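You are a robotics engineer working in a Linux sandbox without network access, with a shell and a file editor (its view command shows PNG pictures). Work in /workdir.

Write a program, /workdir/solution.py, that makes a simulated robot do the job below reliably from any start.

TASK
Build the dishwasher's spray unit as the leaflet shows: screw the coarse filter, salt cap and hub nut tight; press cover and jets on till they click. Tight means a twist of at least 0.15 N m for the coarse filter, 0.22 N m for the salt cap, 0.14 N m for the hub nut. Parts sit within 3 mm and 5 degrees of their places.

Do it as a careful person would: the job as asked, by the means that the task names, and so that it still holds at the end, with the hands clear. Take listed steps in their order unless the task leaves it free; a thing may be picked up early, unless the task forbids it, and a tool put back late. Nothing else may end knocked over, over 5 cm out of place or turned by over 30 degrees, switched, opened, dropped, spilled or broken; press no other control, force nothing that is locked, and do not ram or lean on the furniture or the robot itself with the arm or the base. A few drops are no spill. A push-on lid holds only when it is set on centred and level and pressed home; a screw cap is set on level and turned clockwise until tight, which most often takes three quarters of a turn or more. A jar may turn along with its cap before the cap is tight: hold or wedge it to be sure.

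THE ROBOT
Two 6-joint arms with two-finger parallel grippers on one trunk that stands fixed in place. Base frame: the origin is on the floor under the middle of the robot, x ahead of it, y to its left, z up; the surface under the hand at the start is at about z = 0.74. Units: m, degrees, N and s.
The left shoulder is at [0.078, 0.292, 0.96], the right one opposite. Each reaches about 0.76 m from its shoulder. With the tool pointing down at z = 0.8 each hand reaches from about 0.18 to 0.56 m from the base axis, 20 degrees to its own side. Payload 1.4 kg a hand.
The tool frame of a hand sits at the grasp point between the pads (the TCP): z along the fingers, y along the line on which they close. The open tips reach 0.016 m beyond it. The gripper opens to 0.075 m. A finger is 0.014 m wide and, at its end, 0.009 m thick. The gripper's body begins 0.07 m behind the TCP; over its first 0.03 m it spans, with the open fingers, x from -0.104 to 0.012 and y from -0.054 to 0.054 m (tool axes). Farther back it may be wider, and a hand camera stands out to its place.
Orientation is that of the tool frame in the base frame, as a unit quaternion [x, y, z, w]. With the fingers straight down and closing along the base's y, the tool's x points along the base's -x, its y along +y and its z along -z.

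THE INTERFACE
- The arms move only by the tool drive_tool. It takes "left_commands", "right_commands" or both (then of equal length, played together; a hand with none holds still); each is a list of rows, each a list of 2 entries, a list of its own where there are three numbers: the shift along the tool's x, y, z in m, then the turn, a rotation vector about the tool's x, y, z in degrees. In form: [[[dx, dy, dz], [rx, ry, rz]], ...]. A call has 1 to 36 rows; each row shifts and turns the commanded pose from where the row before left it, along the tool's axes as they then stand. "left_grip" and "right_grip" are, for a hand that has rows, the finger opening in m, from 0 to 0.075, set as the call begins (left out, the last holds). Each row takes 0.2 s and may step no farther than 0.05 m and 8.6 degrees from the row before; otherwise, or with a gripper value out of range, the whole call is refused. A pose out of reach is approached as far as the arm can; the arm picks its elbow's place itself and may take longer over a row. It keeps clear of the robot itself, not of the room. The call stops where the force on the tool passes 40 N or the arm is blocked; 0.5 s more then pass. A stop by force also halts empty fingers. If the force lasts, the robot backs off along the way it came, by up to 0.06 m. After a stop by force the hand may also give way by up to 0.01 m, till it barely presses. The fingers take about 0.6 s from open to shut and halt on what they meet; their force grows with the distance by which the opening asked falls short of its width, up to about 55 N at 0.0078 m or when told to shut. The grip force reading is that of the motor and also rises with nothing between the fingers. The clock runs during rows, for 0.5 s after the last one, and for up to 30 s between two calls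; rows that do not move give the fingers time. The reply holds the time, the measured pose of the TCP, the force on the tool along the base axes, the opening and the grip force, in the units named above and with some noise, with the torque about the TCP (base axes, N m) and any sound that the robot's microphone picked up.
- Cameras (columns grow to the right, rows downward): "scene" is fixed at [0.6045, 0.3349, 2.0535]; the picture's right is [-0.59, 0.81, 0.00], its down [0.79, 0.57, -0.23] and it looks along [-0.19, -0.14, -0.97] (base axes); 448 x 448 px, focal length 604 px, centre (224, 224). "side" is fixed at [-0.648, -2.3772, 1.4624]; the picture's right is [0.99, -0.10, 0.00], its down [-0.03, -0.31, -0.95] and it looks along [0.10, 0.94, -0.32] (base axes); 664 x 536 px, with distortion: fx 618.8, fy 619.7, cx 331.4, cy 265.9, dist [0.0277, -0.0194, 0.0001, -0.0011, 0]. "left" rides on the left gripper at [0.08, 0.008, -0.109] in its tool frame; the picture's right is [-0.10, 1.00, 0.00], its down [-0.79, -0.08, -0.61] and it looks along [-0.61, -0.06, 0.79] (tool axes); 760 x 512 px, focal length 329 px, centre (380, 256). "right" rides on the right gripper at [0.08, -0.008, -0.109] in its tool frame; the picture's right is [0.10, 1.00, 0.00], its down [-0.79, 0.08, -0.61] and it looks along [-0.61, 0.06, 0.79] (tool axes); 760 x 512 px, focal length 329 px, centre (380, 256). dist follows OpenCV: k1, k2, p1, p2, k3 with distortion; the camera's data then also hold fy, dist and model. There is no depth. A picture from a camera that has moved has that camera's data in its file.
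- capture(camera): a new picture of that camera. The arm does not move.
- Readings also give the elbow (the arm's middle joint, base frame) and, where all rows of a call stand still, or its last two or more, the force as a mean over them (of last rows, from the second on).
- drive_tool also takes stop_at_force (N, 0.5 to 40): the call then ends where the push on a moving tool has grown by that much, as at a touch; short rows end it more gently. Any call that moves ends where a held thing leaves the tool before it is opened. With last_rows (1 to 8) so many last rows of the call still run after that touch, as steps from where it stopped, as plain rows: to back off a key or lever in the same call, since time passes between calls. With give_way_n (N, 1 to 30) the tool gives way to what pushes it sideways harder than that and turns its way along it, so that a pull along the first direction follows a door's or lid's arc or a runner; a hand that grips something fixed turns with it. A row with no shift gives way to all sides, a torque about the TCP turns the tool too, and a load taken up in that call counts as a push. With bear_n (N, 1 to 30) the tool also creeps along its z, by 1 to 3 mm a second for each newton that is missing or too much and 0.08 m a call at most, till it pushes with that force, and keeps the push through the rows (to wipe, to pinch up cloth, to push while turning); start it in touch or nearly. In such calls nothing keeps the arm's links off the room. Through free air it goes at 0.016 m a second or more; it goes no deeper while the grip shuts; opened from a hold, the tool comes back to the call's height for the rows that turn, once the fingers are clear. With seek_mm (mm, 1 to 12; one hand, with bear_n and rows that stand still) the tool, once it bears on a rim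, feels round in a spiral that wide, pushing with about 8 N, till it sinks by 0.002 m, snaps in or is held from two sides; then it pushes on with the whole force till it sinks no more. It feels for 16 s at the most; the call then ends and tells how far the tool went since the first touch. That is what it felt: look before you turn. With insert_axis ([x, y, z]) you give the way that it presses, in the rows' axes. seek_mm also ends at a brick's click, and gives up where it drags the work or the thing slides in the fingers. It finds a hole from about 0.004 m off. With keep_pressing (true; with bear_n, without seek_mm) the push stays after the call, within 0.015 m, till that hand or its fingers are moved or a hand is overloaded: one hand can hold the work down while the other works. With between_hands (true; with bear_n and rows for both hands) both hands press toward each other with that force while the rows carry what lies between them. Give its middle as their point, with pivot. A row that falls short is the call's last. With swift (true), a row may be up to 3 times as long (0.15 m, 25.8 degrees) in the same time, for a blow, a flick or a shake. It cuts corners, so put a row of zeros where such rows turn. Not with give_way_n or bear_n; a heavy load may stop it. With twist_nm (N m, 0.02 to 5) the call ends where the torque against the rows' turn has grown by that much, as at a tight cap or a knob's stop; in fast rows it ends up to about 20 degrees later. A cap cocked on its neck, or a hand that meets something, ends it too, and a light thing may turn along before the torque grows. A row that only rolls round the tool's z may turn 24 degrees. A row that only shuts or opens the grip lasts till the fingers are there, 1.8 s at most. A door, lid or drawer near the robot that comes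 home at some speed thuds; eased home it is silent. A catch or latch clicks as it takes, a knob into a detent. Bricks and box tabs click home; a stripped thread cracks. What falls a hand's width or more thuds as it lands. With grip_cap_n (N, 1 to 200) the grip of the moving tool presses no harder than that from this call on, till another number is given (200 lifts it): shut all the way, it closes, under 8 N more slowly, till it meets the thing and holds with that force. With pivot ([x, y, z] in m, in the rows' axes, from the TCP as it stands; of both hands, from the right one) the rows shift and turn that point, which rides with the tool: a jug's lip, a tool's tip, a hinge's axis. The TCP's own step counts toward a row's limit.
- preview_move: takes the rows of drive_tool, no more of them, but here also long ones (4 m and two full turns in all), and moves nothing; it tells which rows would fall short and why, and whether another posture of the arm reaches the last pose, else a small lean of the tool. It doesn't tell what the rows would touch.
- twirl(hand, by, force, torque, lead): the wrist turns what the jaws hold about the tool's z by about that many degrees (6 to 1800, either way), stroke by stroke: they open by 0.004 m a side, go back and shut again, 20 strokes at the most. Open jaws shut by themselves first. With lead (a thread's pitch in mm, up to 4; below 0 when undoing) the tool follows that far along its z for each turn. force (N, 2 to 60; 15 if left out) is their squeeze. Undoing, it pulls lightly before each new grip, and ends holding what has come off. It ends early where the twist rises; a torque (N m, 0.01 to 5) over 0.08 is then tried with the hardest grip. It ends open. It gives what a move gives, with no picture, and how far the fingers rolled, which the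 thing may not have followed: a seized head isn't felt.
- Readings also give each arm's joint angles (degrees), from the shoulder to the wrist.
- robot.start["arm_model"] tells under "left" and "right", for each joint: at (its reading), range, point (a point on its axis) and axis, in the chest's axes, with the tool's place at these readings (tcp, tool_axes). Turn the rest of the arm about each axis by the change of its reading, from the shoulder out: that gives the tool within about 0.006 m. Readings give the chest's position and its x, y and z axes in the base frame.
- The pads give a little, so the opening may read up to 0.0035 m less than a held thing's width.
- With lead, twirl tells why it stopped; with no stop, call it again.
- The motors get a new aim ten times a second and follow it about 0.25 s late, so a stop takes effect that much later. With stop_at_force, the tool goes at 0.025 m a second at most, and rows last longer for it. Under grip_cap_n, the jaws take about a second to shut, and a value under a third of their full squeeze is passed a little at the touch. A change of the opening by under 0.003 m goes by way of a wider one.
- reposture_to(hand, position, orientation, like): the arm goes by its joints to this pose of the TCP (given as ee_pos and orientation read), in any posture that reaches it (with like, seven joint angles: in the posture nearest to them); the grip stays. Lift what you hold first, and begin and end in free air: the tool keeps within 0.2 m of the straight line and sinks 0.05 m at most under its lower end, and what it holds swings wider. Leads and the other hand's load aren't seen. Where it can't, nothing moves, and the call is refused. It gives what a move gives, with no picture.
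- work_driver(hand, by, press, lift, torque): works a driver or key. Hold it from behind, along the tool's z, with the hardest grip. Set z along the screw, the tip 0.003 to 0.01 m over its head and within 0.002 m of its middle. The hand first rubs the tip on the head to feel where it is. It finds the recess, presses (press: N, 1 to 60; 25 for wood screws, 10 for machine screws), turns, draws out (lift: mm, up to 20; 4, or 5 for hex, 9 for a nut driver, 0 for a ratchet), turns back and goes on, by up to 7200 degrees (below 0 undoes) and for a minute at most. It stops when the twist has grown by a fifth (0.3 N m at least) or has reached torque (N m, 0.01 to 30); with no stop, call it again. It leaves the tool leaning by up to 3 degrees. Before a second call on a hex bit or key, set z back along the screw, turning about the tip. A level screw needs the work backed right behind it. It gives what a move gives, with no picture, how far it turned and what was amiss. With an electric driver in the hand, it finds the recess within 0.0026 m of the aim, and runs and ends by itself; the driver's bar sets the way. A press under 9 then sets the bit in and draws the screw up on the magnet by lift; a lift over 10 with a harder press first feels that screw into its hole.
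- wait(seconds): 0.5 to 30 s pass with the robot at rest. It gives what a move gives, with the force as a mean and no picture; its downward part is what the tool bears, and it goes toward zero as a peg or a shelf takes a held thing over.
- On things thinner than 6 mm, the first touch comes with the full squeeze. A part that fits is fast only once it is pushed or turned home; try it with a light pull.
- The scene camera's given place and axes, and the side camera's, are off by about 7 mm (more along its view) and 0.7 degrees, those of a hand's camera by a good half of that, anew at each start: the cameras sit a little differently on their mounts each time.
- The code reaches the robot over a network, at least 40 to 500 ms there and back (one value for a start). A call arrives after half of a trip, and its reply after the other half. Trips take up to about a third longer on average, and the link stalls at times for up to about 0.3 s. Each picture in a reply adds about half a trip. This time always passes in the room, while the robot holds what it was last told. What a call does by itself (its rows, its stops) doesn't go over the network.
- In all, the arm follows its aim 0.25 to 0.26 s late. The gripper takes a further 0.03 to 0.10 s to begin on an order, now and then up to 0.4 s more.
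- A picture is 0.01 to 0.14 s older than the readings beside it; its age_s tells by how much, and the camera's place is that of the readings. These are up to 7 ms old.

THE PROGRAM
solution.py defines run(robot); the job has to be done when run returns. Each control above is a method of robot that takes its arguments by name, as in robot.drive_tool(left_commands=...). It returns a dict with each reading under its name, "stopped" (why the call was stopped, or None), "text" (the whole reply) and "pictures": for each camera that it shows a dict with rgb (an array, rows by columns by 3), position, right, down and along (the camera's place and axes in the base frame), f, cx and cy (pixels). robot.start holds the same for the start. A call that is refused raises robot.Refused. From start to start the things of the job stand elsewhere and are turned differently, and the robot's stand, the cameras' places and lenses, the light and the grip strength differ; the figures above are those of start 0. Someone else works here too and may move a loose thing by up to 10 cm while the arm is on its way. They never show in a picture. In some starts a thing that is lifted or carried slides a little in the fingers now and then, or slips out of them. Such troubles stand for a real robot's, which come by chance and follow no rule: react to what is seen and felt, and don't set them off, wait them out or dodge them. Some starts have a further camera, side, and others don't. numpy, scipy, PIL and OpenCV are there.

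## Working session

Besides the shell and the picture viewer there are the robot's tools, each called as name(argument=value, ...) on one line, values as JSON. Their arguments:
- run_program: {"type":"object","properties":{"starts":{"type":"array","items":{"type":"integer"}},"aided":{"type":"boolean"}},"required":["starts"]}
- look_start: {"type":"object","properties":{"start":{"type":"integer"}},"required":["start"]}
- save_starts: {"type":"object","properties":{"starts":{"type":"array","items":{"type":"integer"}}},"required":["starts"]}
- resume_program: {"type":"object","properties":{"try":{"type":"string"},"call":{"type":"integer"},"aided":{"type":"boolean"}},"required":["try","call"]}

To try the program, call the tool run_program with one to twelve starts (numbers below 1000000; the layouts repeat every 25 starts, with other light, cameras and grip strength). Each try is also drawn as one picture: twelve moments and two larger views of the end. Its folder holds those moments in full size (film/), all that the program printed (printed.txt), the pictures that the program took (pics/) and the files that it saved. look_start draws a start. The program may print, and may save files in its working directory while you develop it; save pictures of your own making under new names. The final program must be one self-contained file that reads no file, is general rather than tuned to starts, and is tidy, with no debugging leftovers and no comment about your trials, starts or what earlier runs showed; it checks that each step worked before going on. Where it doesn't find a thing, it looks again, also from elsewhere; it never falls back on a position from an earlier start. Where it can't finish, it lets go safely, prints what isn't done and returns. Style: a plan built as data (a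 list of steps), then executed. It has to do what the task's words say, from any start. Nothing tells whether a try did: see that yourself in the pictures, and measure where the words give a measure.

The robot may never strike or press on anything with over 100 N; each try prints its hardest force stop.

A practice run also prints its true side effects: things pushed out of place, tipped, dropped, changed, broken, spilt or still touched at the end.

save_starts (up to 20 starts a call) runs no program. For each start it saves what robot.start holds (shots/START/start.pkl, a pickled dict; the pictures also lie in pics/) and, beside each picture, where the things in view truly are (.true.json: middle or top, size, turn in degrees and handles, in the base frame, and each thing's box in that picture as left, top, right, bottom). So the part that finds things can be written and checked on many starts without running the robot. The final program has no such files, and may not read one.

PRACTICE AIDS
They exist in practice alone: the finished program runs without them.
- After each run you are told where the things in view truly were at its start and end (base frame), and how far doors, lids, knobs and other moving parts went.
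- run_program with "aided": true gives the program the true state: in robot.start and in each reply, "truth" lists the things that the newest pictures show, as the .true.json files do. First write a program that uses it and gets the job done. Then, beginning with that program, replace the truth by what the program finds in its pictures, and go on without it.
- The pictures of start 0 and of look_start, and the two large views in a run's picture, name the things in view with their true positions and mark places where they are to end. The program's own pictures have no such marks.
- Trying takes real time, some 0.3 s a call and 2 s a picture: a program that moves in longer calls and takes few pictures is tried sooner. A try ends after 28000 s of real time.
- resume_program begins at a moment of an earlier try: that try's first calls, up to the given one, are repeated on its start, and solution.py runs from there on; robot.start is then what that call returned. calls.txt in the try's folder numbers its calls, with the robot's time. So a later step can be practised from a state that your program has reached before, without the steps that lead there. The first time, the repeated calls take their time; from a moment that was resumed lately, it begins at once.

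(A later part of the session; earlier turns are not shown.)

View /workdir/runs/004_start0/film.png

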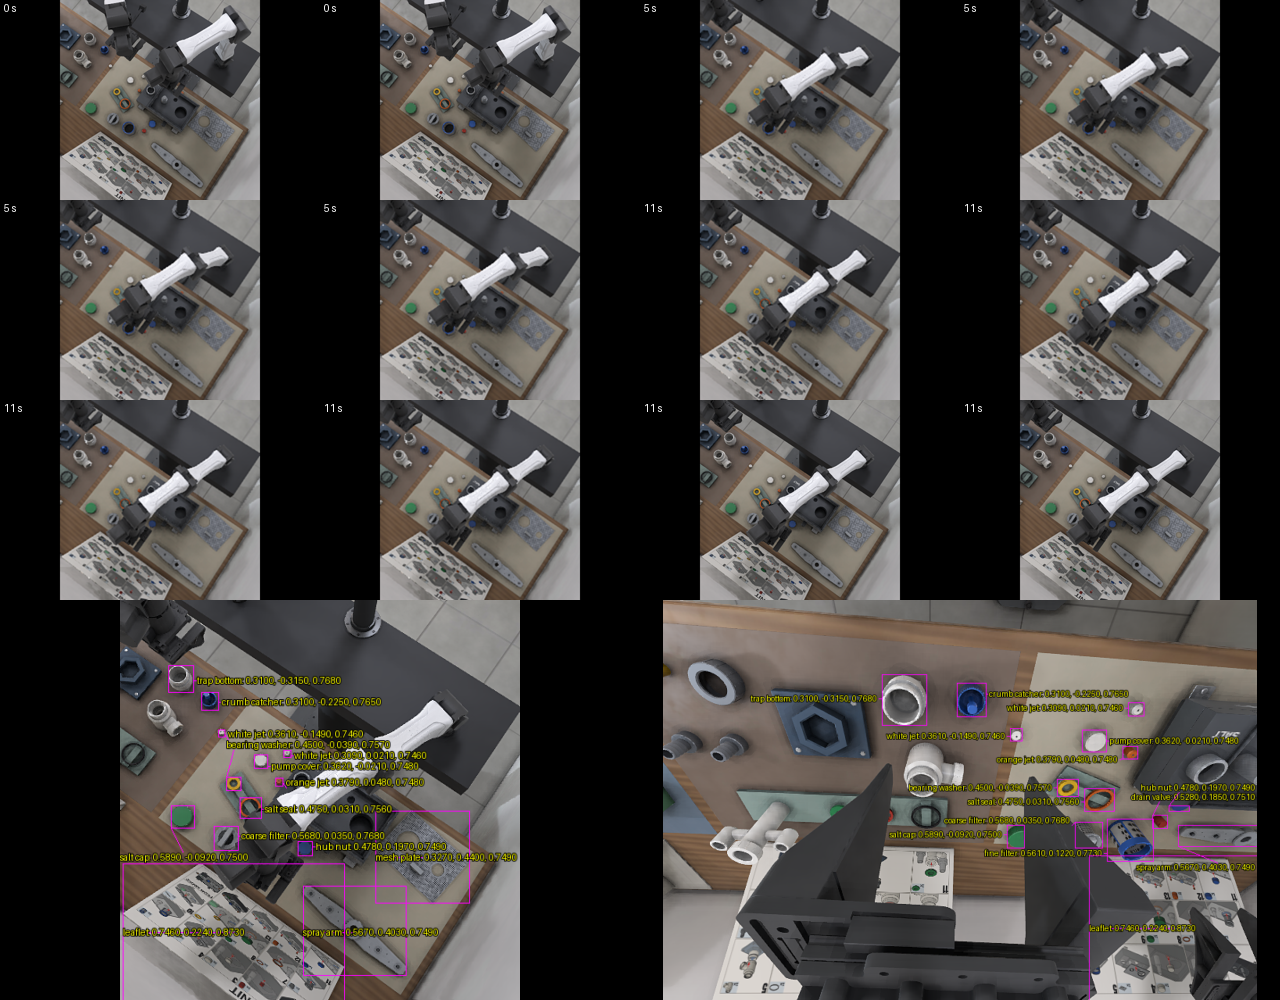

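View /workdir/runs/004_start0/pics/010_left.png

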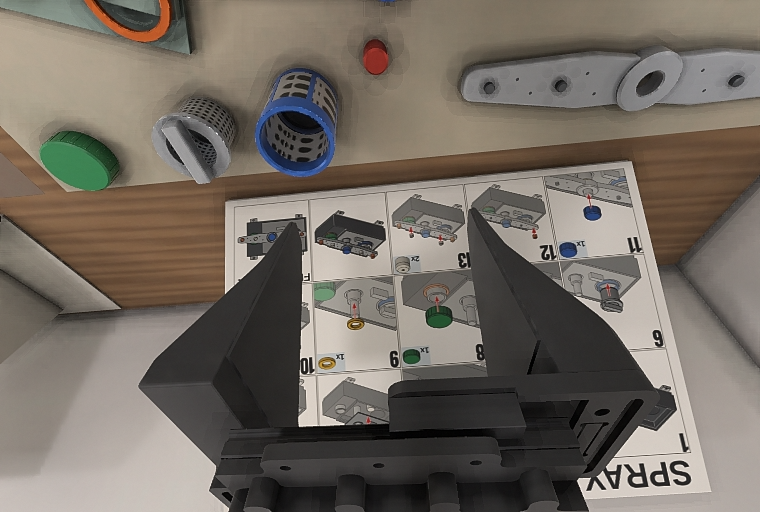

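View /workdir/runs/004_start0/pics/014_left.png

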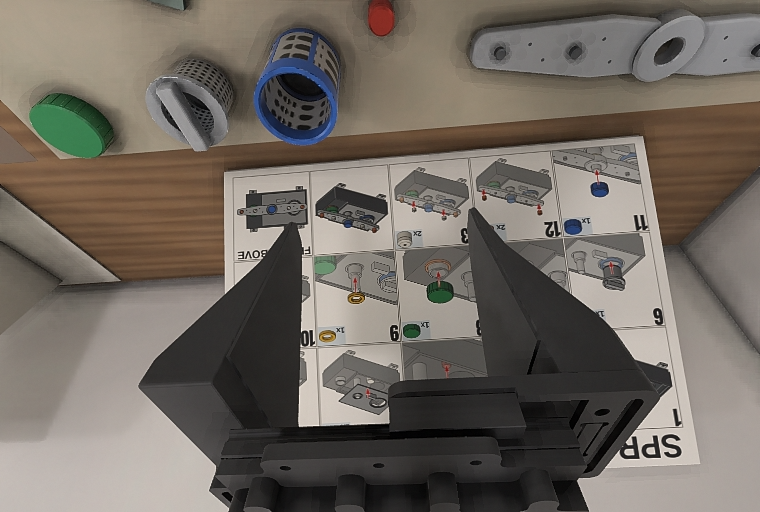

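```bash
cd /workdir; cat > kin.py <<'EOF'
import numpy as np
from scipy.spatial.transform import Rotation as Rot
DOWN = np.array([[-1.,0,0],[0,1,0],[0,0,-1]])
def rotv(v):
    v=np.asarray(v,float); a=np.linalg.norm(v)
    if a<1e-12: return np.eye(3)
    k=v/a; K=np.array([[0,-k[2],k[1]],[k[2],0,-k[0]],[-k[1],k[0],0]])
    return np.eye(3)+np.sin(a)*K+(1-np.cos(a))*K@K
def logR(R): return Rot.from_matrix(R).as_rotvec()
def Rz(d): return rotv([0,0,np.radians(d)])
def Ry(d): return rotv([0,np.radians(d),0])
def Rx(d): return rotv([np.radians(d),0,0])
J=[0,1,3,4,5,6]
class Kin:
    def __init__(s,start,h):
        m=start['arm_model'][h]; c=np.array(start['chest position'])
        s.at=np.array(m['at'])[J]; s.rng=np.array(m['range'])[J]
        s.pt=np.array(m['point'])[J]+c; s.ax=np.array(m['axis'])[J]; s.ax/=np.linalg.norm(s.ax,axis=1)[:,None]
        s.tcp=np.array(m['tcp'])+c; s.R=Rot.from_matrix(np.array(m['tool_axes']).T).as_matrix()
    def chain(s,q):
        R=np.eye(3); t=np.zeros(3); P=[];A=[]
        for i in range(6):
            p=R@s.pt[i]+t; a=R@s.ax[i]; P.append(p);A.append(a)
            Q=rotv(a*np.radians(q[i]-s.at[i])); R=Q@R; t=Q@(t-p)+p
        return R@s.tcp+t,R@s.R,np.array(P),np.array(A)
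    def fk(s,q): return s.chain(q)[:2]
    def jac(s,q):
        p,R,P,A=s.chain(q)
        return np.vstack([np.cross(A,p-P).T,A.T])
    def ik(s,p,R,q=None,it=40):
        q=np.array(s.at if q is None else q,float)
        for _ in range(it):
            p0,R0,P,A=s.chain(q)
            e=np.r_[p-p0,0.2*logR(R@R0.T)]
            if np.linalg.norm(e)<1e-5: break
            Jm=np.vstack([np.cross(A,p0-P).T,0.2*A.T])
            d=np.degrees(np.linalg.solve(Jm.T@Jm+1e-5*np.eye(6),Jm.T@e))
            d*=min(1,20/np.abs(d).max())
            q=np.clip(q+d,s.rng[:,0],s.rng[:,1])
        return q,np.linalg.norm(e)
EOF
python3 -c "
from kin import *; import pickle
np.set_printoptions(precision=4,suppress=True,linewidth=200)
st=pickle.load(open('shots/0/start.pkl','rb'))
for h in ['left','right']:
    k=Kin(st,h)
    p,R,P,A=k.chain([0,0,90,90,90,0]); print(p,R,P,A,sep='\n')
k=Kin(st,'left')
for z in [0.75,0.8,0.85,0.9,0.95,1.0]:
  for yaw in [0,90,180]:
    ok=[x for x in np.arange(0.1,0.8,0.005) if k.ik(np.array([x,0.3,z]),Rz(yaw)@DOWN,[0,20,100,60,90,yaw*.6])[1]<1e-3]
    print(z,yaw,ok[:1],ok[-1:])
"
cat > solution.py <<'EOF'
import numpy as np, pickle
from scipy.spatial.transform import Rotation as Rot

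DOWN = np.array([[-1.,0,0],[0,1,0],[0,0,-1]])
def run(robot):
    st = {'r': robot.start}
    def pose(h):
        r = st['r']
        return np.array(r[h+'_ee_pos']), Rot.from_quat(r[h+'_orientation']).as_matrix()
    cmd = {h: pose(h) for h in ('left','right')}
    def move(h, p, R, **kw):
        p0, R0 = cmd[h]
        rv = Rot.from_matrix(R0.T@R).as_rotvec()
        n = int(max(1, np.ceil(np.linalg.norm(p-p0)/0.03), np.ceil(np.degrees(np.linalg.norm(rv))/8)))
        rows = []
        for i in range(n):
            Ri = R0@Rot.from_rotvec(rv*i/n).as_matrix()
            rows.append([(Ri.T@(p-p0)/n).tolist(), np.degrees(rv/n).tolist()])
        st['r'] = r = robot.drive_tool(**{h+'_commands': rows}, **kw)
        cmd[h] = (p, R)
        p1, R1 = pose(h)
        print(h, 'to', p, 'err mm', np.round((p1-p)*1000,1), np.round(Rot.from_matrix(R1@R.T).as_rotvec(degrees=True),2), r['stopped'], r[h+'_joint angles'], r[h+'_wrist_force'])
        return r
    def tilt(a, yaw=0): return Rot.from_euler('z',yaw,degrees=True).as_matrix()@Rot.from_euler('y',-a,degrees=True).as_matrix()@DOWN
    r = move('right', np.array([0.27,-0.25,1.02]), DOWN)
    move('left', np.array([0.45,0.22,1.0]), tilt(60))
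    for x,z in [(0.66,1.0),(0.62,0.95),(0.585,0.885)]:
      for y in (0.35,0.22,0.09):
        move('left', np.array([x,y,z]), tilt(45))
        c = robot.capture(camera='left')
    move('left', np.array([0.45,0.22,1.0]), tilt(60))
    c = robot.capture(camera='left')
EOF
```

```text
[0.2808 0.2999 1.0438]
[[-1.      0.0001 -0.    ]
 [ 0.0001  1.     -0.    ]
 [ 0.     -0.     -1.    ]]
[[0.0599 0.2999 0.9192]
 [0.0799 0.2998 0.9601]
 [0.08   0.2998 1.2241]
 [0.3249 0.2999 1.2841]
 [0.3644 0.2999 1.2101]
 [0.3249 0.2999 1.1748]]
[[ 0.  0. -1.]
 [ 0.  1.  0.]
 [ 0.  1.  0.]
 [ 0.  1.  0.]
 [ 1. -0.  0.]
 [ 0.  0.  1.]]
[ 0.2809 -0.3001  1.0438]
[[-1.      0.     -0.    ]
 [ 0.      1.     -0.0001]
 [ 0.     -0.0001 -1.    ]]
[[ 0.0599 -0.3001  0.9192]
 [ 0.0798 -0.3001  0.9601]
 [ 0.0799 -0.3001  1.2241]
 [ 0.3249 -0.3001  1.2842]
 [ 0.3644 -0.3001  1.2101]
 [ 0.3249 -0.3001  1.1749]]
[[ 0.      0.      1.    ]
 [ 0.0001  1.      0.    ]
 [ 0.0001  1.     -0.    ]
 [ 0.0001  1.     -0.    ]
 [-1.      0.0001  0.0001]
 [-0.     -0.0001 -1.    ]]
0.75 0 [np.float64(0.11500000000000002)] [np.float64(0.5500000000000004)]
0.75 90 [np.float64(0.15000000000000005)] [np.float64(0.5900000000000004)]
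0.75 180 [] []
0.8 0 [np.float64(0.1)] [np.float64(0.5450000000000004)]
0.8 90 [np.float64(0.1)] [np.float64(0.5850000000000004)]
0.8 180 [] []
0.85 0 [np.float64(0.1)] [np.float64(0.5300000000000004)]
0.85 90 [np.float64(0.1)] [np.float64(0.5750000000000004)]
0.85 180 [] []
0.9 0 [np.float64(0.1)] [np.float64(0.5100000000000003)]
0.9 90 [np.float64(0.1)] [np.float64(0.5550000000000004)]
0.9 180 [] []
0.95 0 [np.float64(0.1)] [np.float64(0.4750000000000003)]
0.95 90 [np.float64(0.12000000000000002)] [np.float64(0.5150000000000003)]
0.95 180 [] []
1.0 0 [np.float64(0.15000000000000005)] [np.float64(0.41500000000000026)]
1.0 90 [np.float64(0.19000000000000009)] [np.float64(0.4550000000000003)]
1.0 180 [] []
```

run_program(starts=[0])

```text
start 0: the program ran to its end; ended at 25 s after 22 calls; force stops 0; side effects: none; picture: runs/005_start0/film.png
truly, at the start (base frame, m): drain valve middle [0.528, 0.185, 0.751], turned -108.0 degrees; mesh plate middle [0.327, 0.44, 0.749], turned 82.0 degrees; fine filter middle [0.561, 0.122, 0.773], turned -91.0 degrees; salt seal middle [0.475, 0.031, 0.756], turned -110.0 degrees; bearing washer middle [0.45, -0.039, 0.757], turned -110.0 degrees; spray arm middle [0.567, 0.403, 0.749], turned -94.0 degrees; pump cover middle [0.362, -0.021, 0.748], turned 89.0 degrees; coarse filter middle [0.568, 0.035, 0.768], turned -178.0 degrees; salt cap middle [0.589, -0.092, 0.75], turned -110.0 degrees; hub nut middle [0.478, 0.197, 0.749], turned 10.0 degrees; orange jet middle [0.267, 0.227, 0.748], turned 7.0 degrees; orange jet middle [0.379, 0.048, 0.748], turned 151.0 degrees; white jet middle [0.361, -0.149, 0.746], turned -124.0 degrees; white jet middle [0.309, 0.021, 0.746], turned -19.0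 degrees; crumb catcher middle [0.31, -0.225, 0.765], turned -90.0 degrees; washer rest middle [0.464, 0.001, 0.747], turned -110.0 degrees
truly, at the end (base frame, m): drain valve middle [0.528, 0.185, 0.751], turned -108.0 degrees; mesh plate middle [0.327, 0.44, 0.749], turned 82.0 degrees; fine filter middle [0.561, 0.122, 0.773], turned -91.0 degrees; salt seal middle [0.475, 0.031, 0.756], turned -110.0 degrees; bearing washer middle [0.45, -0.039, 0.757], turned -110.0 degrees; spray arm middle [0.567, 0.403, 0.749], turned -94.0 degrees; pump cover middle [0.362, -0.021, 0.748], turned 89.0 degrees; coarse filter middle [0.568, 0.035, 0.768], turned -178.0 degrees; salt cap middle [0.589, -0.092, 0.75], turned -110.0 degrees; hub nut middle [0.478, 0.197, 0.749], turned 10.0 degrees; orange jet middle [0.379, 0.048, 0.748], turned 151.0 degrees; white jet middle [0.361, -0.149, 0.746], turned -124.0 degrees; white jet middle [0.309, 0.021, 0.746], turned -19.0 degrees; crumb catcher middle [0.31, -0.225, 0.765], turned -90.0 degrees; trap bottom middle [0.31, -0.315, 0.768], turned -78.0 degrees; trap body middle [0.418, -0.275, 0.779], turned 80.0 degrees
right to [ 0.27 -0.25  1.02] err mm [5.1 1.9 0.4] [-0.11 -0.23 -0.11] None [11.4, -1.4, 0.0, 96.7, 84.5, 90.1, 11.5] [2.1, 0.7, 1.6]
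left to [0.45 0.22 1.  ] err mm [-1.3 -1.6  0.2] [-0.3  -0.   -0.17] None [16.8, -10.9, 0.0, 128.3, 3.7, 104.2, 8.7] [1.8, -1.1, 2.3]
left to [0.66 0.35 1.  ] err mm [ 0.3 -1.9  3. ] [ 0.11 -0.54  0.04] None [-5.3, 49.1, 0.0, 38.6, 46.9, 86.3, -3.7] [-7.4, -0.5, -1.8]
left to [0.66 0.22 1.  ] err mm [0.4 3.2 3.4] [-0.21 -0.65 -0.09] None [8.4, 50.7, 0.0, 35.6, 48.3, 95.8, 6.0] [-3.8, 0.5, -1.4]
left to [0.66 0.09 1.  ] err mm [-4.3 71.9 -8.7] [ 0.13  0.95 -0.32] None [15.1, 62.1, 0.0, 15.3, 59.6, 100.3, 10.7] [-0.3, 0.4, 0.3]
left to [0.62 0.35 0.95] err mm [-0.8 68.8  2.8] [ 0.02 -0.18  0.26] None [-14.1, 38.2, 0.0, 68.6, 28.9, 80.3, -9.9] [-2.4, -0.6, 0.3]
left to [0.62 0.22 0.95] err mm [-1.5 69.4 -6.2] [-0.11  0.33 -0.04] None [1.3, 34.8, 0.0, 76.0, 24.5, 90.8, 0.9] [-0.7, 0.4, -0.7]
left to [0.62 0.09 0.95] err mm [-2.4 68.5  0.3] [-0.26 -0.39  0.02] None [16.7, 39.3, 0.0, 67.5, 29.0, 101.6, 12.0] [-3.5, 0.9, -1.0]
left to [0.585 0.35  0.885] err mm [-2.3 69.4  0.8] [ 0.06 -0.18  0.15] None [-15.3, 33.5, 0.0, 91.9, 10.4, 79.4, -10.8] [-2.7, -1.9, -0.3]
left to [0.585 0.22  0.885] err mm [-6.3 69.  -6.2] [-0.11  0.33 -0.04] None [1.4, 30.3, 0.0, 98.7, 6.4, 90.9, 1.0] [2.0, 0.7, -0.7]
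left to [0.585 0.09  0.885] err mm [-2.3 71.8 -1.5] [-0.21 -0.39 -0.09] None [17.6, 34.7, 0.0, 90.6, 10.7, 102.2, 12.6] [-3.5, 2.5, -1.0]
left to [0.45 0.22 1.  ] err mm [-2.  66.5 -3.6] [-0.16 -0.26  0.04] None [2.9, -13.8, 0.0, 131.9, 1.6, 92.4, 1.6] [3.2, -0.8, 1.8]
```

```bash
cd /workdir; ls runs/005_start0/pics/*.png; python3 -c "
import cv2, numpy as np,glob
f=sorted(glob.glob('runs/005_start0/pics/0*_left.png'))[1:]
ims=[cv2.imread(i)[::-1,::-1][200:] for i in f]
cv2.imwrite('tmp/a.png',np.vstack([np.hstack(ims[i*2:i*2+2]) for i in range(5)]))
"
```

```text
runs/005_start0/pics/000_left.png
runs/005_start0/pics/000_right.png
runs/005_start0/pics/000_scene.png
runs/005_start0/pics/000_side.png
runs/005_start0/pics/005_left.png
runs/005_start0/pics/007_left.png
runs/005_start0/pics/009_left.png
runs/005_start0/pics/012_left.png
runs/005_start0/pics/014_left.png
runs/005_start0/pics/016_left.png
runs/005_start0/pics/019_left.png
runs/005_start0/pics/021_left.png
runs/005_start0/pics/023_left.png
runs/005_start0/pics/026_left.png
```

View /workdir/tmp/a.png

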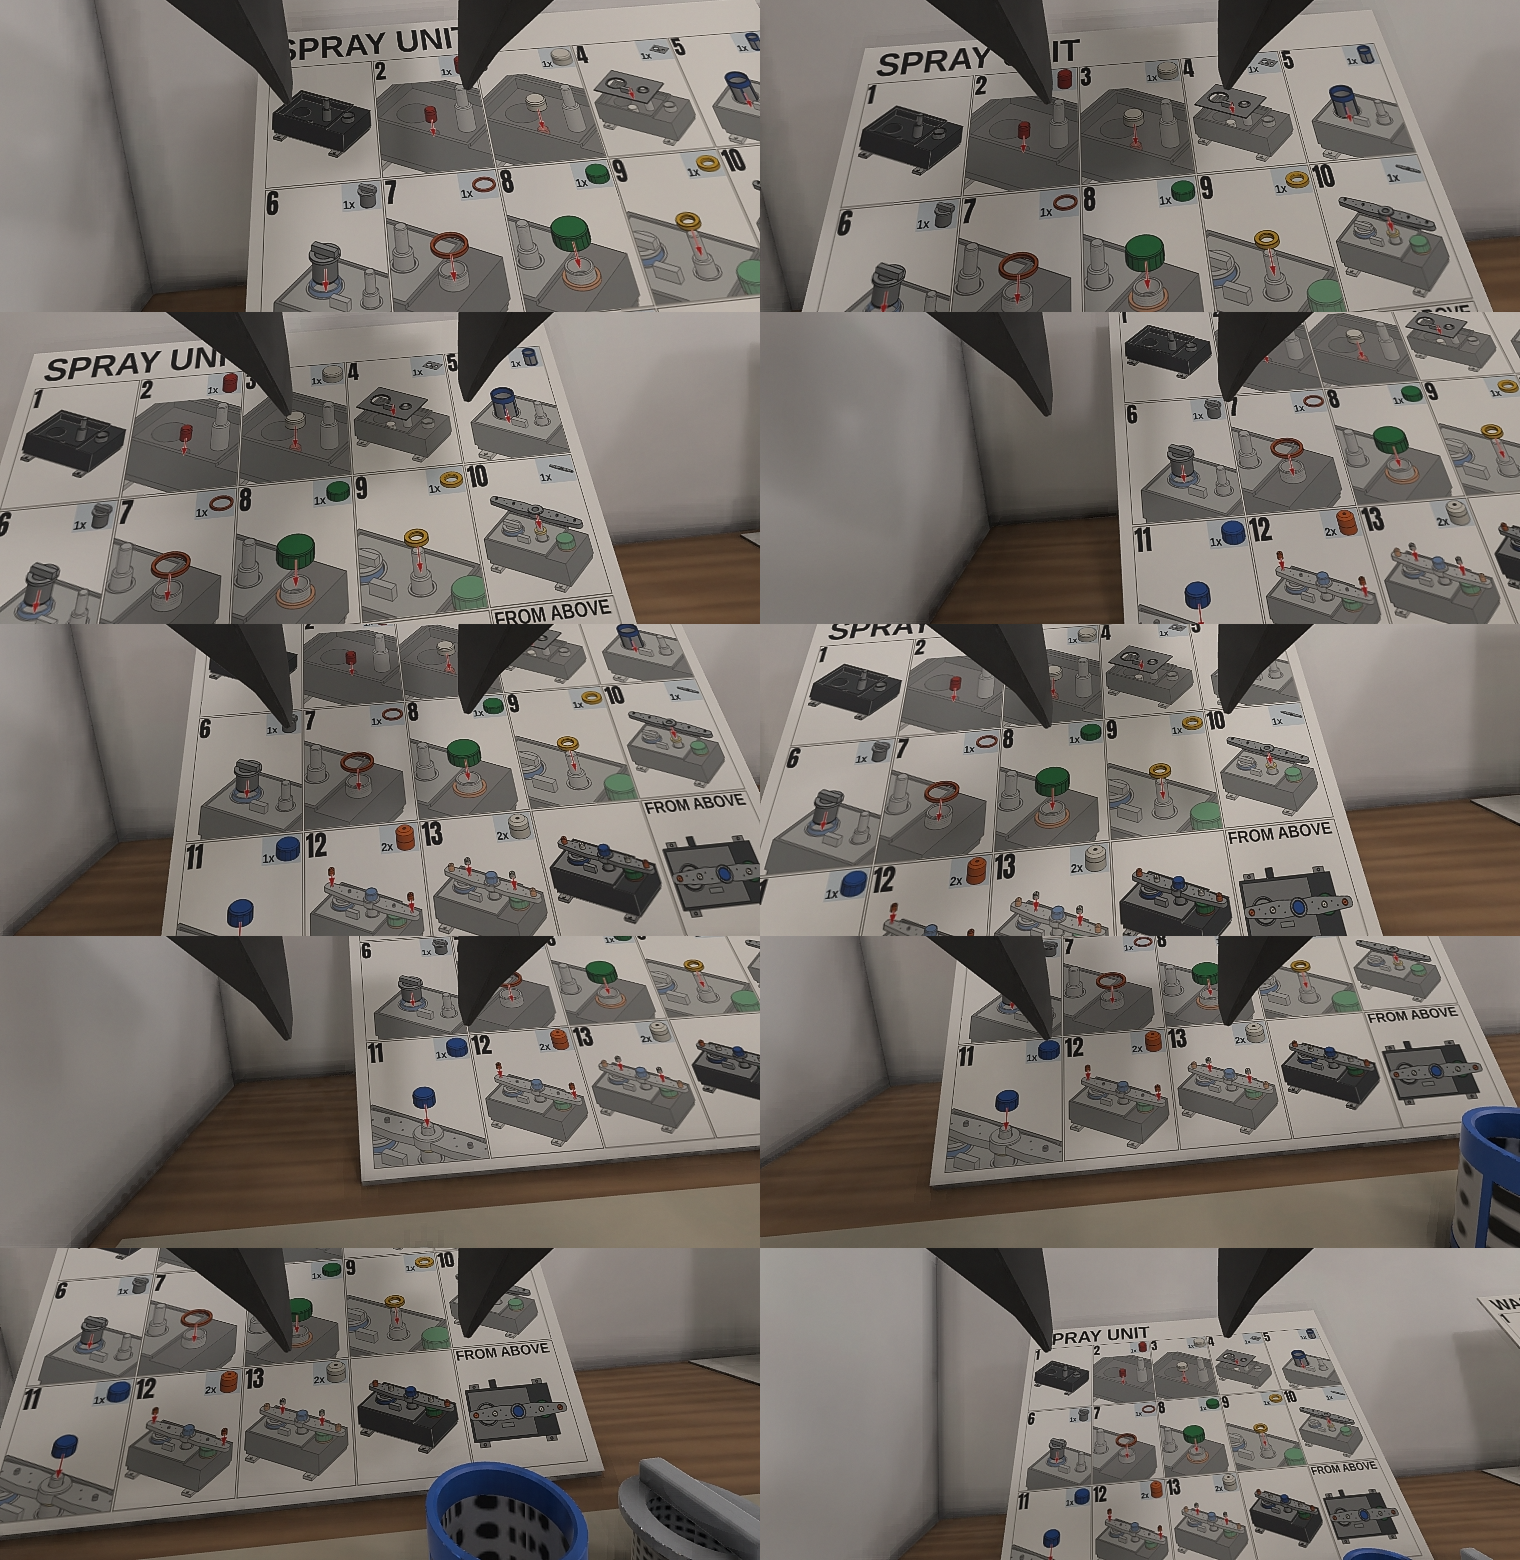

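```bash
cd /workdir; python3 -c "
import cv2, numpy as np,glob
L=lambda n: cv2.imread(f'runs/005_start0/pics/{n:03d}_left.png')[::-1,::-1][200:]
a=L(7)[50:312,190:720]; b=L(21)[90:240,190:720]; c=L(23)[100:230,100:630]
im=np.vstack([a,b,c]); im=cv2.resize(im,None,fx=3,fy=3,interpolation=cv2.INTER_CUBIC)
cv2.imwrite('tmp/a.png',np.clip(im*1.5,0,255).astype('uint8'))
"
```

```text
(no output)
```

View /workdir/tmp/a.png

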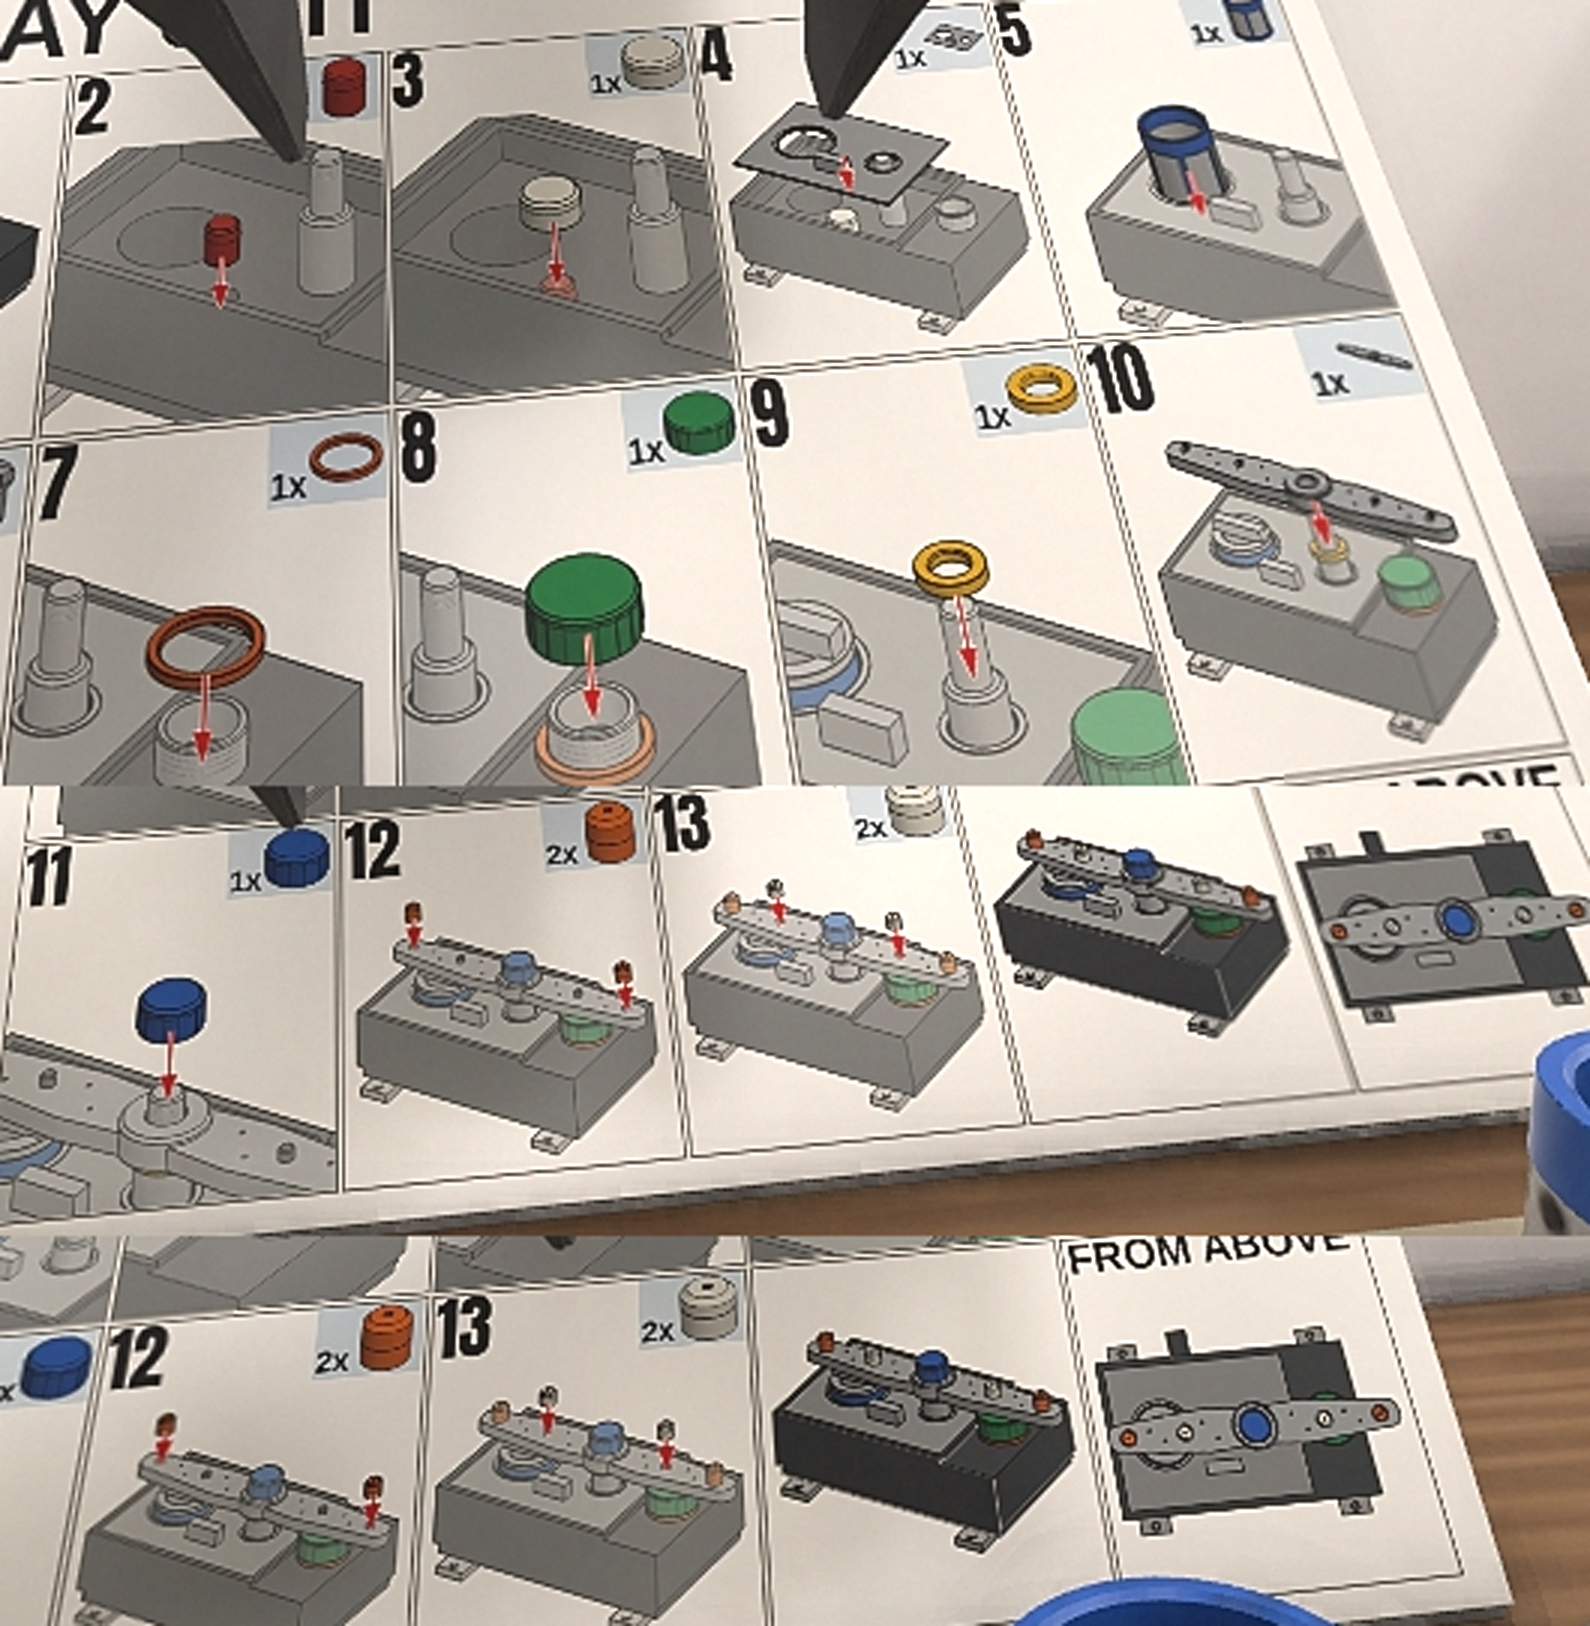

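```bash
cd /workdir; cat > base.py <<'EOF'
import pickle
class Dev:
    def __init__(s,robot):
        s.robot=robot; s.r=robot.start; s.log=[]
        s.kin={h:Kin(robot.start,h) for h in('left','right')}
        s.cmd={h:s.pose(h) for h in('left','right')}
    def pose(s,h): return np.array(s.r[h+'_ee_pos']),Rot.from_quat(s.r[h+'_orientation']).as_matrix()
    def q(s,h): return np.array(s.r[h+'_joint angles'])[J]
    def rows(s,h,way,step=0.03,turn=8):
        p0,R0=s.cmd[h]; rows=[]
        for p,R in way:
            rv=logR(R0.T@R)
            n=int(max(1,np.ceil(np.linalg.norm(p-p0)/step),np.ceil(np.degrees(np.linalg.norm(rv))/turn)))
            for i in range(n): rows.append([((R0@rotv(rv*i/n)).T@(p-p0)/n).tolist(),np.degrees(rv/n).tolist()])
            p0,R0=p,R
        return rows
    def go(s,h,way,step=0.03,**kw):
        rows=s.rows(h,way,step)
        for i in range(0,len(rows),36):
            s.r=r=s.robot.drive_tool(**{h+'_commands':rows[i:i+36]},**kw)
        s.cmd[h]=way[-1]
        s.log.append(dict(kind='move',h=h,cmd=s.cmd[h],r={k:v for k,v in r.items() if k!='pictures'}))
        return r
    def move(s,h,p,R,**kw):
        p=np.array(p,float)
        q,e=s.kin[h].ik(p,R,s.q(h))
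        if e>1e-3 or q[2]<20: print('unreachable',h,p,q); return None
        r=s.go(h,[(p,R)],**kw)
        p1,R1=s.pose(h)
        if np.linalg.norm(p1-p)>0.015 or r['stopped']: print(h,'to',p,'err',np.round((p1-p)*1000,1),r['stopped'])
        return r
    def snap(s,h):
        c=s.robot.capture(camera=h)
        s.log.append(dict(kind='pic',h=h,pic=c['pictures'][h],truth=c.get('truth'),r={k:v for k,v in s.r.items() if k!='pictures'}))
        return c['pictures'][h]
    def save(s): pickle.dump((s.robot.start,s.log),open('log.pkl','wb'))
def tilt(a,yaw=0,roll=0): return Rz(yaw)@Ry(-a)@Rx(roll)@DOWN
EOF
cat > exp1.py <<'EOF'
def run(robot):
    d=Dev(robot)
    d.move('right',[0.27,-0.25,1.0],DOWN)
    h='left'
    for p,a,yaw in [((0.40,0.20,0.95),0,0),((0.40,0.20,0.93),20,0),((0.46,0.20,0.92),0,0),((0.40,0.10,0.90),0,0),((0.40,0.28,0.88),0,0),
                  ((0.38,0.25,0.90),0,-70),((0.38,0.12,0.91),0,-70),((0.38,0.12,0.93),0,70),((0.38,0.25,0.9),0,70),((0.38,0.33,0.88),0,70),((0.36,0.44,0.85),0,0),
                  ((0.30,0.2,0.9),20,0),((0.50,0.22,0.88),-10,0),((0.57,0.40,0.83),20,0),((0.56,0.2,0.84),20,0),((0.56,0.12,0.85),30,0),((0.56,0.04,0.85),35,-20),
                  ((0.46,0.01,0.83),20,-30),((0.35,0.0,0.80),10,-30),((0.35,0.0,0.93),10,-30),((0.40,0.20,0.95),0,0)]:
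        if d.move(h,p,tilt(a,yaw)): d.snap(h)
    d.move(h,(0.40,0.20,0.92),DOWN)
    k=d.kin[h]
    q0,_=k.ik(*d.cmd[h],d.q(h))
    seq=[0.1]*8+[-0.1]*14+[0.3]*4+[-0.3]*2
    q=q0.copy()
    for dq in seq:
        q=q+dq*np.array([1,1,1,2,2,2])
        d.go(h,[k.fk(q)])
        qm,_=k.ik(*d.pose(h),q)
        print(np.round(q-q0,2),np.round(qm-q0,2),np.round(qm-q,2),d.r[h+'_wrist_force'],d.r[h+'_moment'])
    d.save()
EOF
cat kin.py base.py exp1.py > solution.py
```

```text
(no output)
```

run_program(starts=[0], aided=true)

```text
start 0: the program ran to its end; ended at 67 s after 70 calls; force stops 0; side effects: none; picture: runs/006_start0/film.png
truly, at the start (base frame, m): drain valve middle [0.528, 0.185, 0.751], turned -108.0 degrees; mesh plate middle [0.327, 0.44, 0.749], turned 82.0 degrees; fine filter middle [0.561, 0.122, 0.773], turned -91.0 degrees; salt seal middle [0.475, 0.031, 0.756], turned -110.0 degrees; bearing washer middle [0.45, -0.039, 0.757], turned -110.0 degrees; spray arm middle [0.567, 0.403, 0.749], turned -94.0 degrees; pump cover middle [0.362, -0.021, 0.748], turned 89.0 degrees; coarse filter middle [0.568, 0.035, 0.768], turned -178.0 degrees; salt cap middle [0.589, -0.092, 0.75], turned -110.0 degrees; hub nut middle [0.478, 0.197, 0.749], turned 10.0 degrees; orange jet middle [0.267, 0.227, 0.748], turned 7.0 degrees; orange jet middle [0.379, 0.048, 0.748], turned 151.0 degrees; white jet middle [0.361, -0.149, 0.746], turned -124.0 degrees; white jet middle [0.309, 0.021, 0.746], turned -19.0 degrees; crumb catcher middle [0.31, -0.225, 0.765], turned -90.0 degrees; washer rest middle [0.464, 0.001, 0.747], turned -110.0 degrees
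truly, at the end (base frame, m): drain valve middle [0.528, 0.185, 0.751], turned -108.0 degrees; mesh plate middle [0.327, 0.44, 0.749], turned 82.0 degrees; fine filter middle [0.561, 0.122, 0.773], turned -91.0 degrees; salt seal middle [0.475, 0.031, 0.756], turned -110.0 degrees; bearing washer middle [0.45, -0.039, 0.757], turned -110.0 degrees; spray arm middle [0.567, 0.403, 0.749], turned -94.0 degrees; pump cover middle [0.362, -0.021, 0.748], turned 89.0 degrees; coarse filter middle [0.568, 0.035, 0.768], turned -178.0 degrees; salt cap middle [0.589, -0.092, 0.75], turned -110.0 degrees; hub nut middle [0.478, 0.197, 0.749], turned 10.0 degrees; orange jet middle [0.379, 0.048, 0.748], turned 151.0 degrees; white jet middle [0.361, -0.149, 0.746], turned -124.0 degrees; white jet middle [0.309, 0.021, 0.746], turned -19.0 degrees; crumb catcher middle [0.31, -0.225, 0.765], turned -90.0 degrees; trap bottom middle [0.31, -0.315, 0.768], turned -78.0 degrees; trap body middle [0.418, -0.275, 0.779], turned 80.0 degrees
-1.4] [0.01, -0.03, 0.02]
[0.5 0.5 0.5 1.  1.  1. ] [0.54 0.53 0.88 0.82 1.17 1.13] [ 0.04  0.03  0.38 -0.18  0.17  0.13] [2.1, -0.2, 1.2] [0.04, 0.02, -0.01]
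[0.4 0.4 0.4 0.8 0.8 0.8] [0.43 0.57 0.7  0.89 0.95 1.13] [0.03 0.17 0.3  0.09 0.15 0.33] [-1.8, 0.1, 0.0] [0.0, -0.01, 0.04]
[0.3 0.3 0.3 0.6 0.6 0.6] [0.28 0.5  0.79 0.52 0.58 0.52] [-0.02  0.2   0.49 -0.08 -0.02 -0.08] [0.6, 0.8, 0.1] [0.02, 0.02, -0.01]
[0.2 0.2 0.2 0.4 0.4 0.4] [ 0.23  0.34  0.66 -0.03  0.57  0.58] [ 0.03  0.14  0.46 -0.43  0.17  0.18] [4.5, -1.0, 0.8] [0.05, 0.01, 0.03]
[0.1 0.1 0.1 0.2 0.2 0.2] [0.27 0.4  0.53 0.05 0.57 0.62] [ 0.17  0.3   0.43 -0.15  0.37  0.42] [-0.4, 0.4, -0.6] [0.04, 0.0, -0.01]
[0. 0. 0. 0. 0. 0.] [ 0.17  0.29  0.41 -0.13  0.32  0.52] [ 0.17  0.29  0.41 -0.13  0.32  0.52] [1.4, -0.1, -0.8] [0.02, 0.01, 0.01]
[-0.1 -0.1 -0.1 -0.2 -0.2 -0.2] [ 0.05  0.32  0.33 -0.18 -0.   -0.18] [0.15 0.42 0.43 0.02 0.2  0.02] [0.2, 0.1, -0.5] [-0.01, -0.01, 0.0]
[-0.2 -0.2 -0.2 -0.4 -0.4 -0.4] [ 0.08  0.26  0.24 -0.37  0.08 -0.15] [0.28 0.46 0.44 0.03 0.48 0.25] [-0.6, 0.2, -1.5] [0.02, -0.02, 0.02]
[-0.3 -0.3 -0.3 -0.6 -0.6 -0.6] [-0.19 -0.02  0.2  -0.88 -0.41 -0.42] [ 0.11  0.28  0.5  -0.28  0.19  0.18] [3.5, -1.8, 0.7] [0.03, 0.02, 0.01]
[-0.4 -0.4 -0.4 -0.8 -0.8 -0.8] [-0.19 -0.11 -0.06 -1.1  -0.38 -0.41] [ 0.21  0.29  0.34 -0.3   0.42  0.39] [2.1, -0.1, 0.0] [-0.01, 0.03, 0.02]
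[-0.5 -0.5 -0.5 -1.  -1.  -1. ] [-0.37 -0.27 -0.02 -1.12 -0.95 -1.04] [ 0.13  0.23  0.48 -0.12  0.05 -0.04] [1.1, -0.8, 0.1] [0.01, -0.01, 0.0]
[-0.6 -0.6 -0.6 -1.2 -1.2 -1.2] [-0.28 -0.3  -0.21 -1.32 -0.72 -0.96] [ 0.32  0.3   0.39 -0.12  0.48  0.24] [0.7, -0.5, 0.8] [0.01, 0.0, 0.01]
[-0.3 -0.3 -0.3 -0.6 -0.6 -0.6] [-0.39 -0.28 -0.14 -1.19 -0.78 -0.5 ] [-0.09  0.02  0.16 -0.59 -0.18  0.1 ] [3.7, -1.3, 0.3] [0.0, 0.02, 0.01]
[ 0. -0.  0. -0. -0.  0.] [-0.06 -0.24  0.16 -0.58 -0.3  -0.06] [-0.06 -0.24  0.16 -0.58 -0.3  -0.06] [0.1, 0.7, 0.7] [-0.01, 0.01, -0.01]
[0.3 0.3 0.3 0.6 0.6 0.6] [0.17 0.16 0.37 0.03 0.32 0.63] [-0.13 -0.14  0.07 -0.57 -0.28  0.03] [2.6, -0.5, 0.4] [-0.02, 0.06, -0.02]
[0.6 0.6 0.6 1.2 1.2 1.2] [0.48 0.57 0.51 0.91 0.76 0.95] [-0.12 -0.03 -0.09 -0.29 -0.44 -0.25] [1.5, 0.3, 0.6] [-0.02, -0.04, -0.03]
[0.3 0.3 0.3 0.6 0.6 0.6] [0.25 0.57 0.37 0.77 0.61 0.83] [-0.05  0.27  0.07  0.17  0.01  0.23] [-1.8, 0.2, -0.9] [0.02, -0.01, 0.02]
[ 0. -0.  0. -0. -0.  0.] [ 0.11  0.49  0.38 -0.05  0.38  0.23] [ 0.11  0.49  0.38 -0.05  0.38  0.23] [-0.7, 0.0, -0.1] [-0.01, 0.01, 0.04]
```

```bash
cd /workdir; ls runs/006_start0 .
```

```text
.:
base.py
exp1.py
kin.py
pics
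runs
shots
solution.py
start0
tmp
truth.py

runs/006_start0:
calls.txt
film
film.png
log.pkl
pics
printed.txt
solution.py
```

```bash
cd /workdir; head -12 runs/006_start0/printed.txt; python3 -c "
import cv2, numpy as np,glob,pickle
st,log=pickle.load(open('runs/006_start0/log.pkl','rb'))
ims=[l['pic']['rgb'][:,:,::-1] for l in log if l['kind']=='pic']
print(len(ims))
ims=[np.clip(255*(i[:380]/255)**0.7,0,255).astype('uint8') for i in ims]
cv2.imwrite('tmp/a.png',np.vstack([np.hstack(ims[i*2:i*2+2]) for i in range(5)]))
cv2.imwrite('tmp/b.png',np.vstack([np.hstack(ims[i*2:i*2+2]) for i in range(5,len(ims)//2)]))
"
```

```text
unreachable left [0.5  0.22 0.88] [ 8.86080357 73.45450521 13.45832612 88.         88.45693098  8.7795212 ]
[0.1 0.1 0.1 0.2 0.2 0.2] [-0.25 -0.21  0.09 -0.02  0.39 -0.25] [-0.35 -0.31 -0.01 -0.22  0.19 -0.45] [-0.5, -0.1, 0.1] [-0.01, -0.01, -0.04]
[0.2 0.2 0.2 0.4 0.4 0.4] [-0.06 -0.15  0.38  0.1   0.39 -0.06] [-0.26 -0.35  0.18 -0.3  -0.01 -0.46] [-0.4, 0.6, 0.5] [-0.01, 0.0, -0.03]
[0.3 0.3 0.3 0.6 0.6 0.6] [ 0.   -0.01  0.51  0.23  0.52  0.12] [-0.3  -0.31  0.21 -0.37 -0.08 -0.48] [0.0, -1.1, -0.3] [-0.01, 0.0, 0.0]
[0.4 0.4 0.4 0.8 0.8 0.8] [0.12 0.06 0.68 0.36 0.54 0.69] [-0.28 -0.34  0.28 -0.44 -0.26 -0.11] [0.0, 0.5, 0.2] [-0.04, -0.03, -0.03]
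[0.5 0.5 0.5 1.  1.  1. ] [0.32 0.03 1.21 0.39 0.75 0.91] [-0.18 -0.47  0.71 -0.61 -0.25 -0.09] [-4.1, 2.5, 0.0] [-0.05, -0.03, -0.04]
[0.6 0.6 0.6 1.2 1.2 1.2] [0.39 0.06 1.33 0.52 0.91 0.98] [-0.21 -0.54  0.73 -0.68 -0.29 -0.22] [-1.2, 1.5, -1.1] [-0.03, -0.01, -0.01]
[0.7 0.7 0.7 1.4 1.4 1.4] [0.62 0.29 1.38 0.8  1.22 1.21] [-0.08 -0.41  0.68 -0.6  -0.18 -0.19] [-2.5, 0.9, -0.2] [0.0, 0.03, -0.02]
[0.8 0.8 0.8 1.6 1.6 1.6] [0.47 0.41 1.75 1.04 1.25 1.31] [-0.33 -0.39  0.95 -0.56 -0.35 -0.29] [-3.4, 0.7, -0.3] [-0.04, -0.07, 0.01]
[0.7 0.7 0.7 1.4 1.4 1.4] [0.43 0.5  1.17 1.17 1.24 1.26] [-0.27 -0.2   0.47 -0.23 -0.16 -0.14] [1.4, -0.1, -0.2] [0.02, 0.0, 0.01]
[0.6 0.6 0.6 1.2 1.2 1.2] [0.46 0.49 1.16 1.19 1.24 1.29] [-0.14 -0.11  0.56 -0.01  0.04  0.09] [-2.4, 0.7, -1.4] [0.01, -0.03, 0.02]
[0.5 0.5 0.5 1.  1.  1. ] [0.54 0.53 0.88 0.82 1.17 1.13] [ 0.04  0.03  0.38 -0.18  0.17  0.13] [2.1, -0.2, 1.2] [0.04, 0.02, -0.01]
20
```

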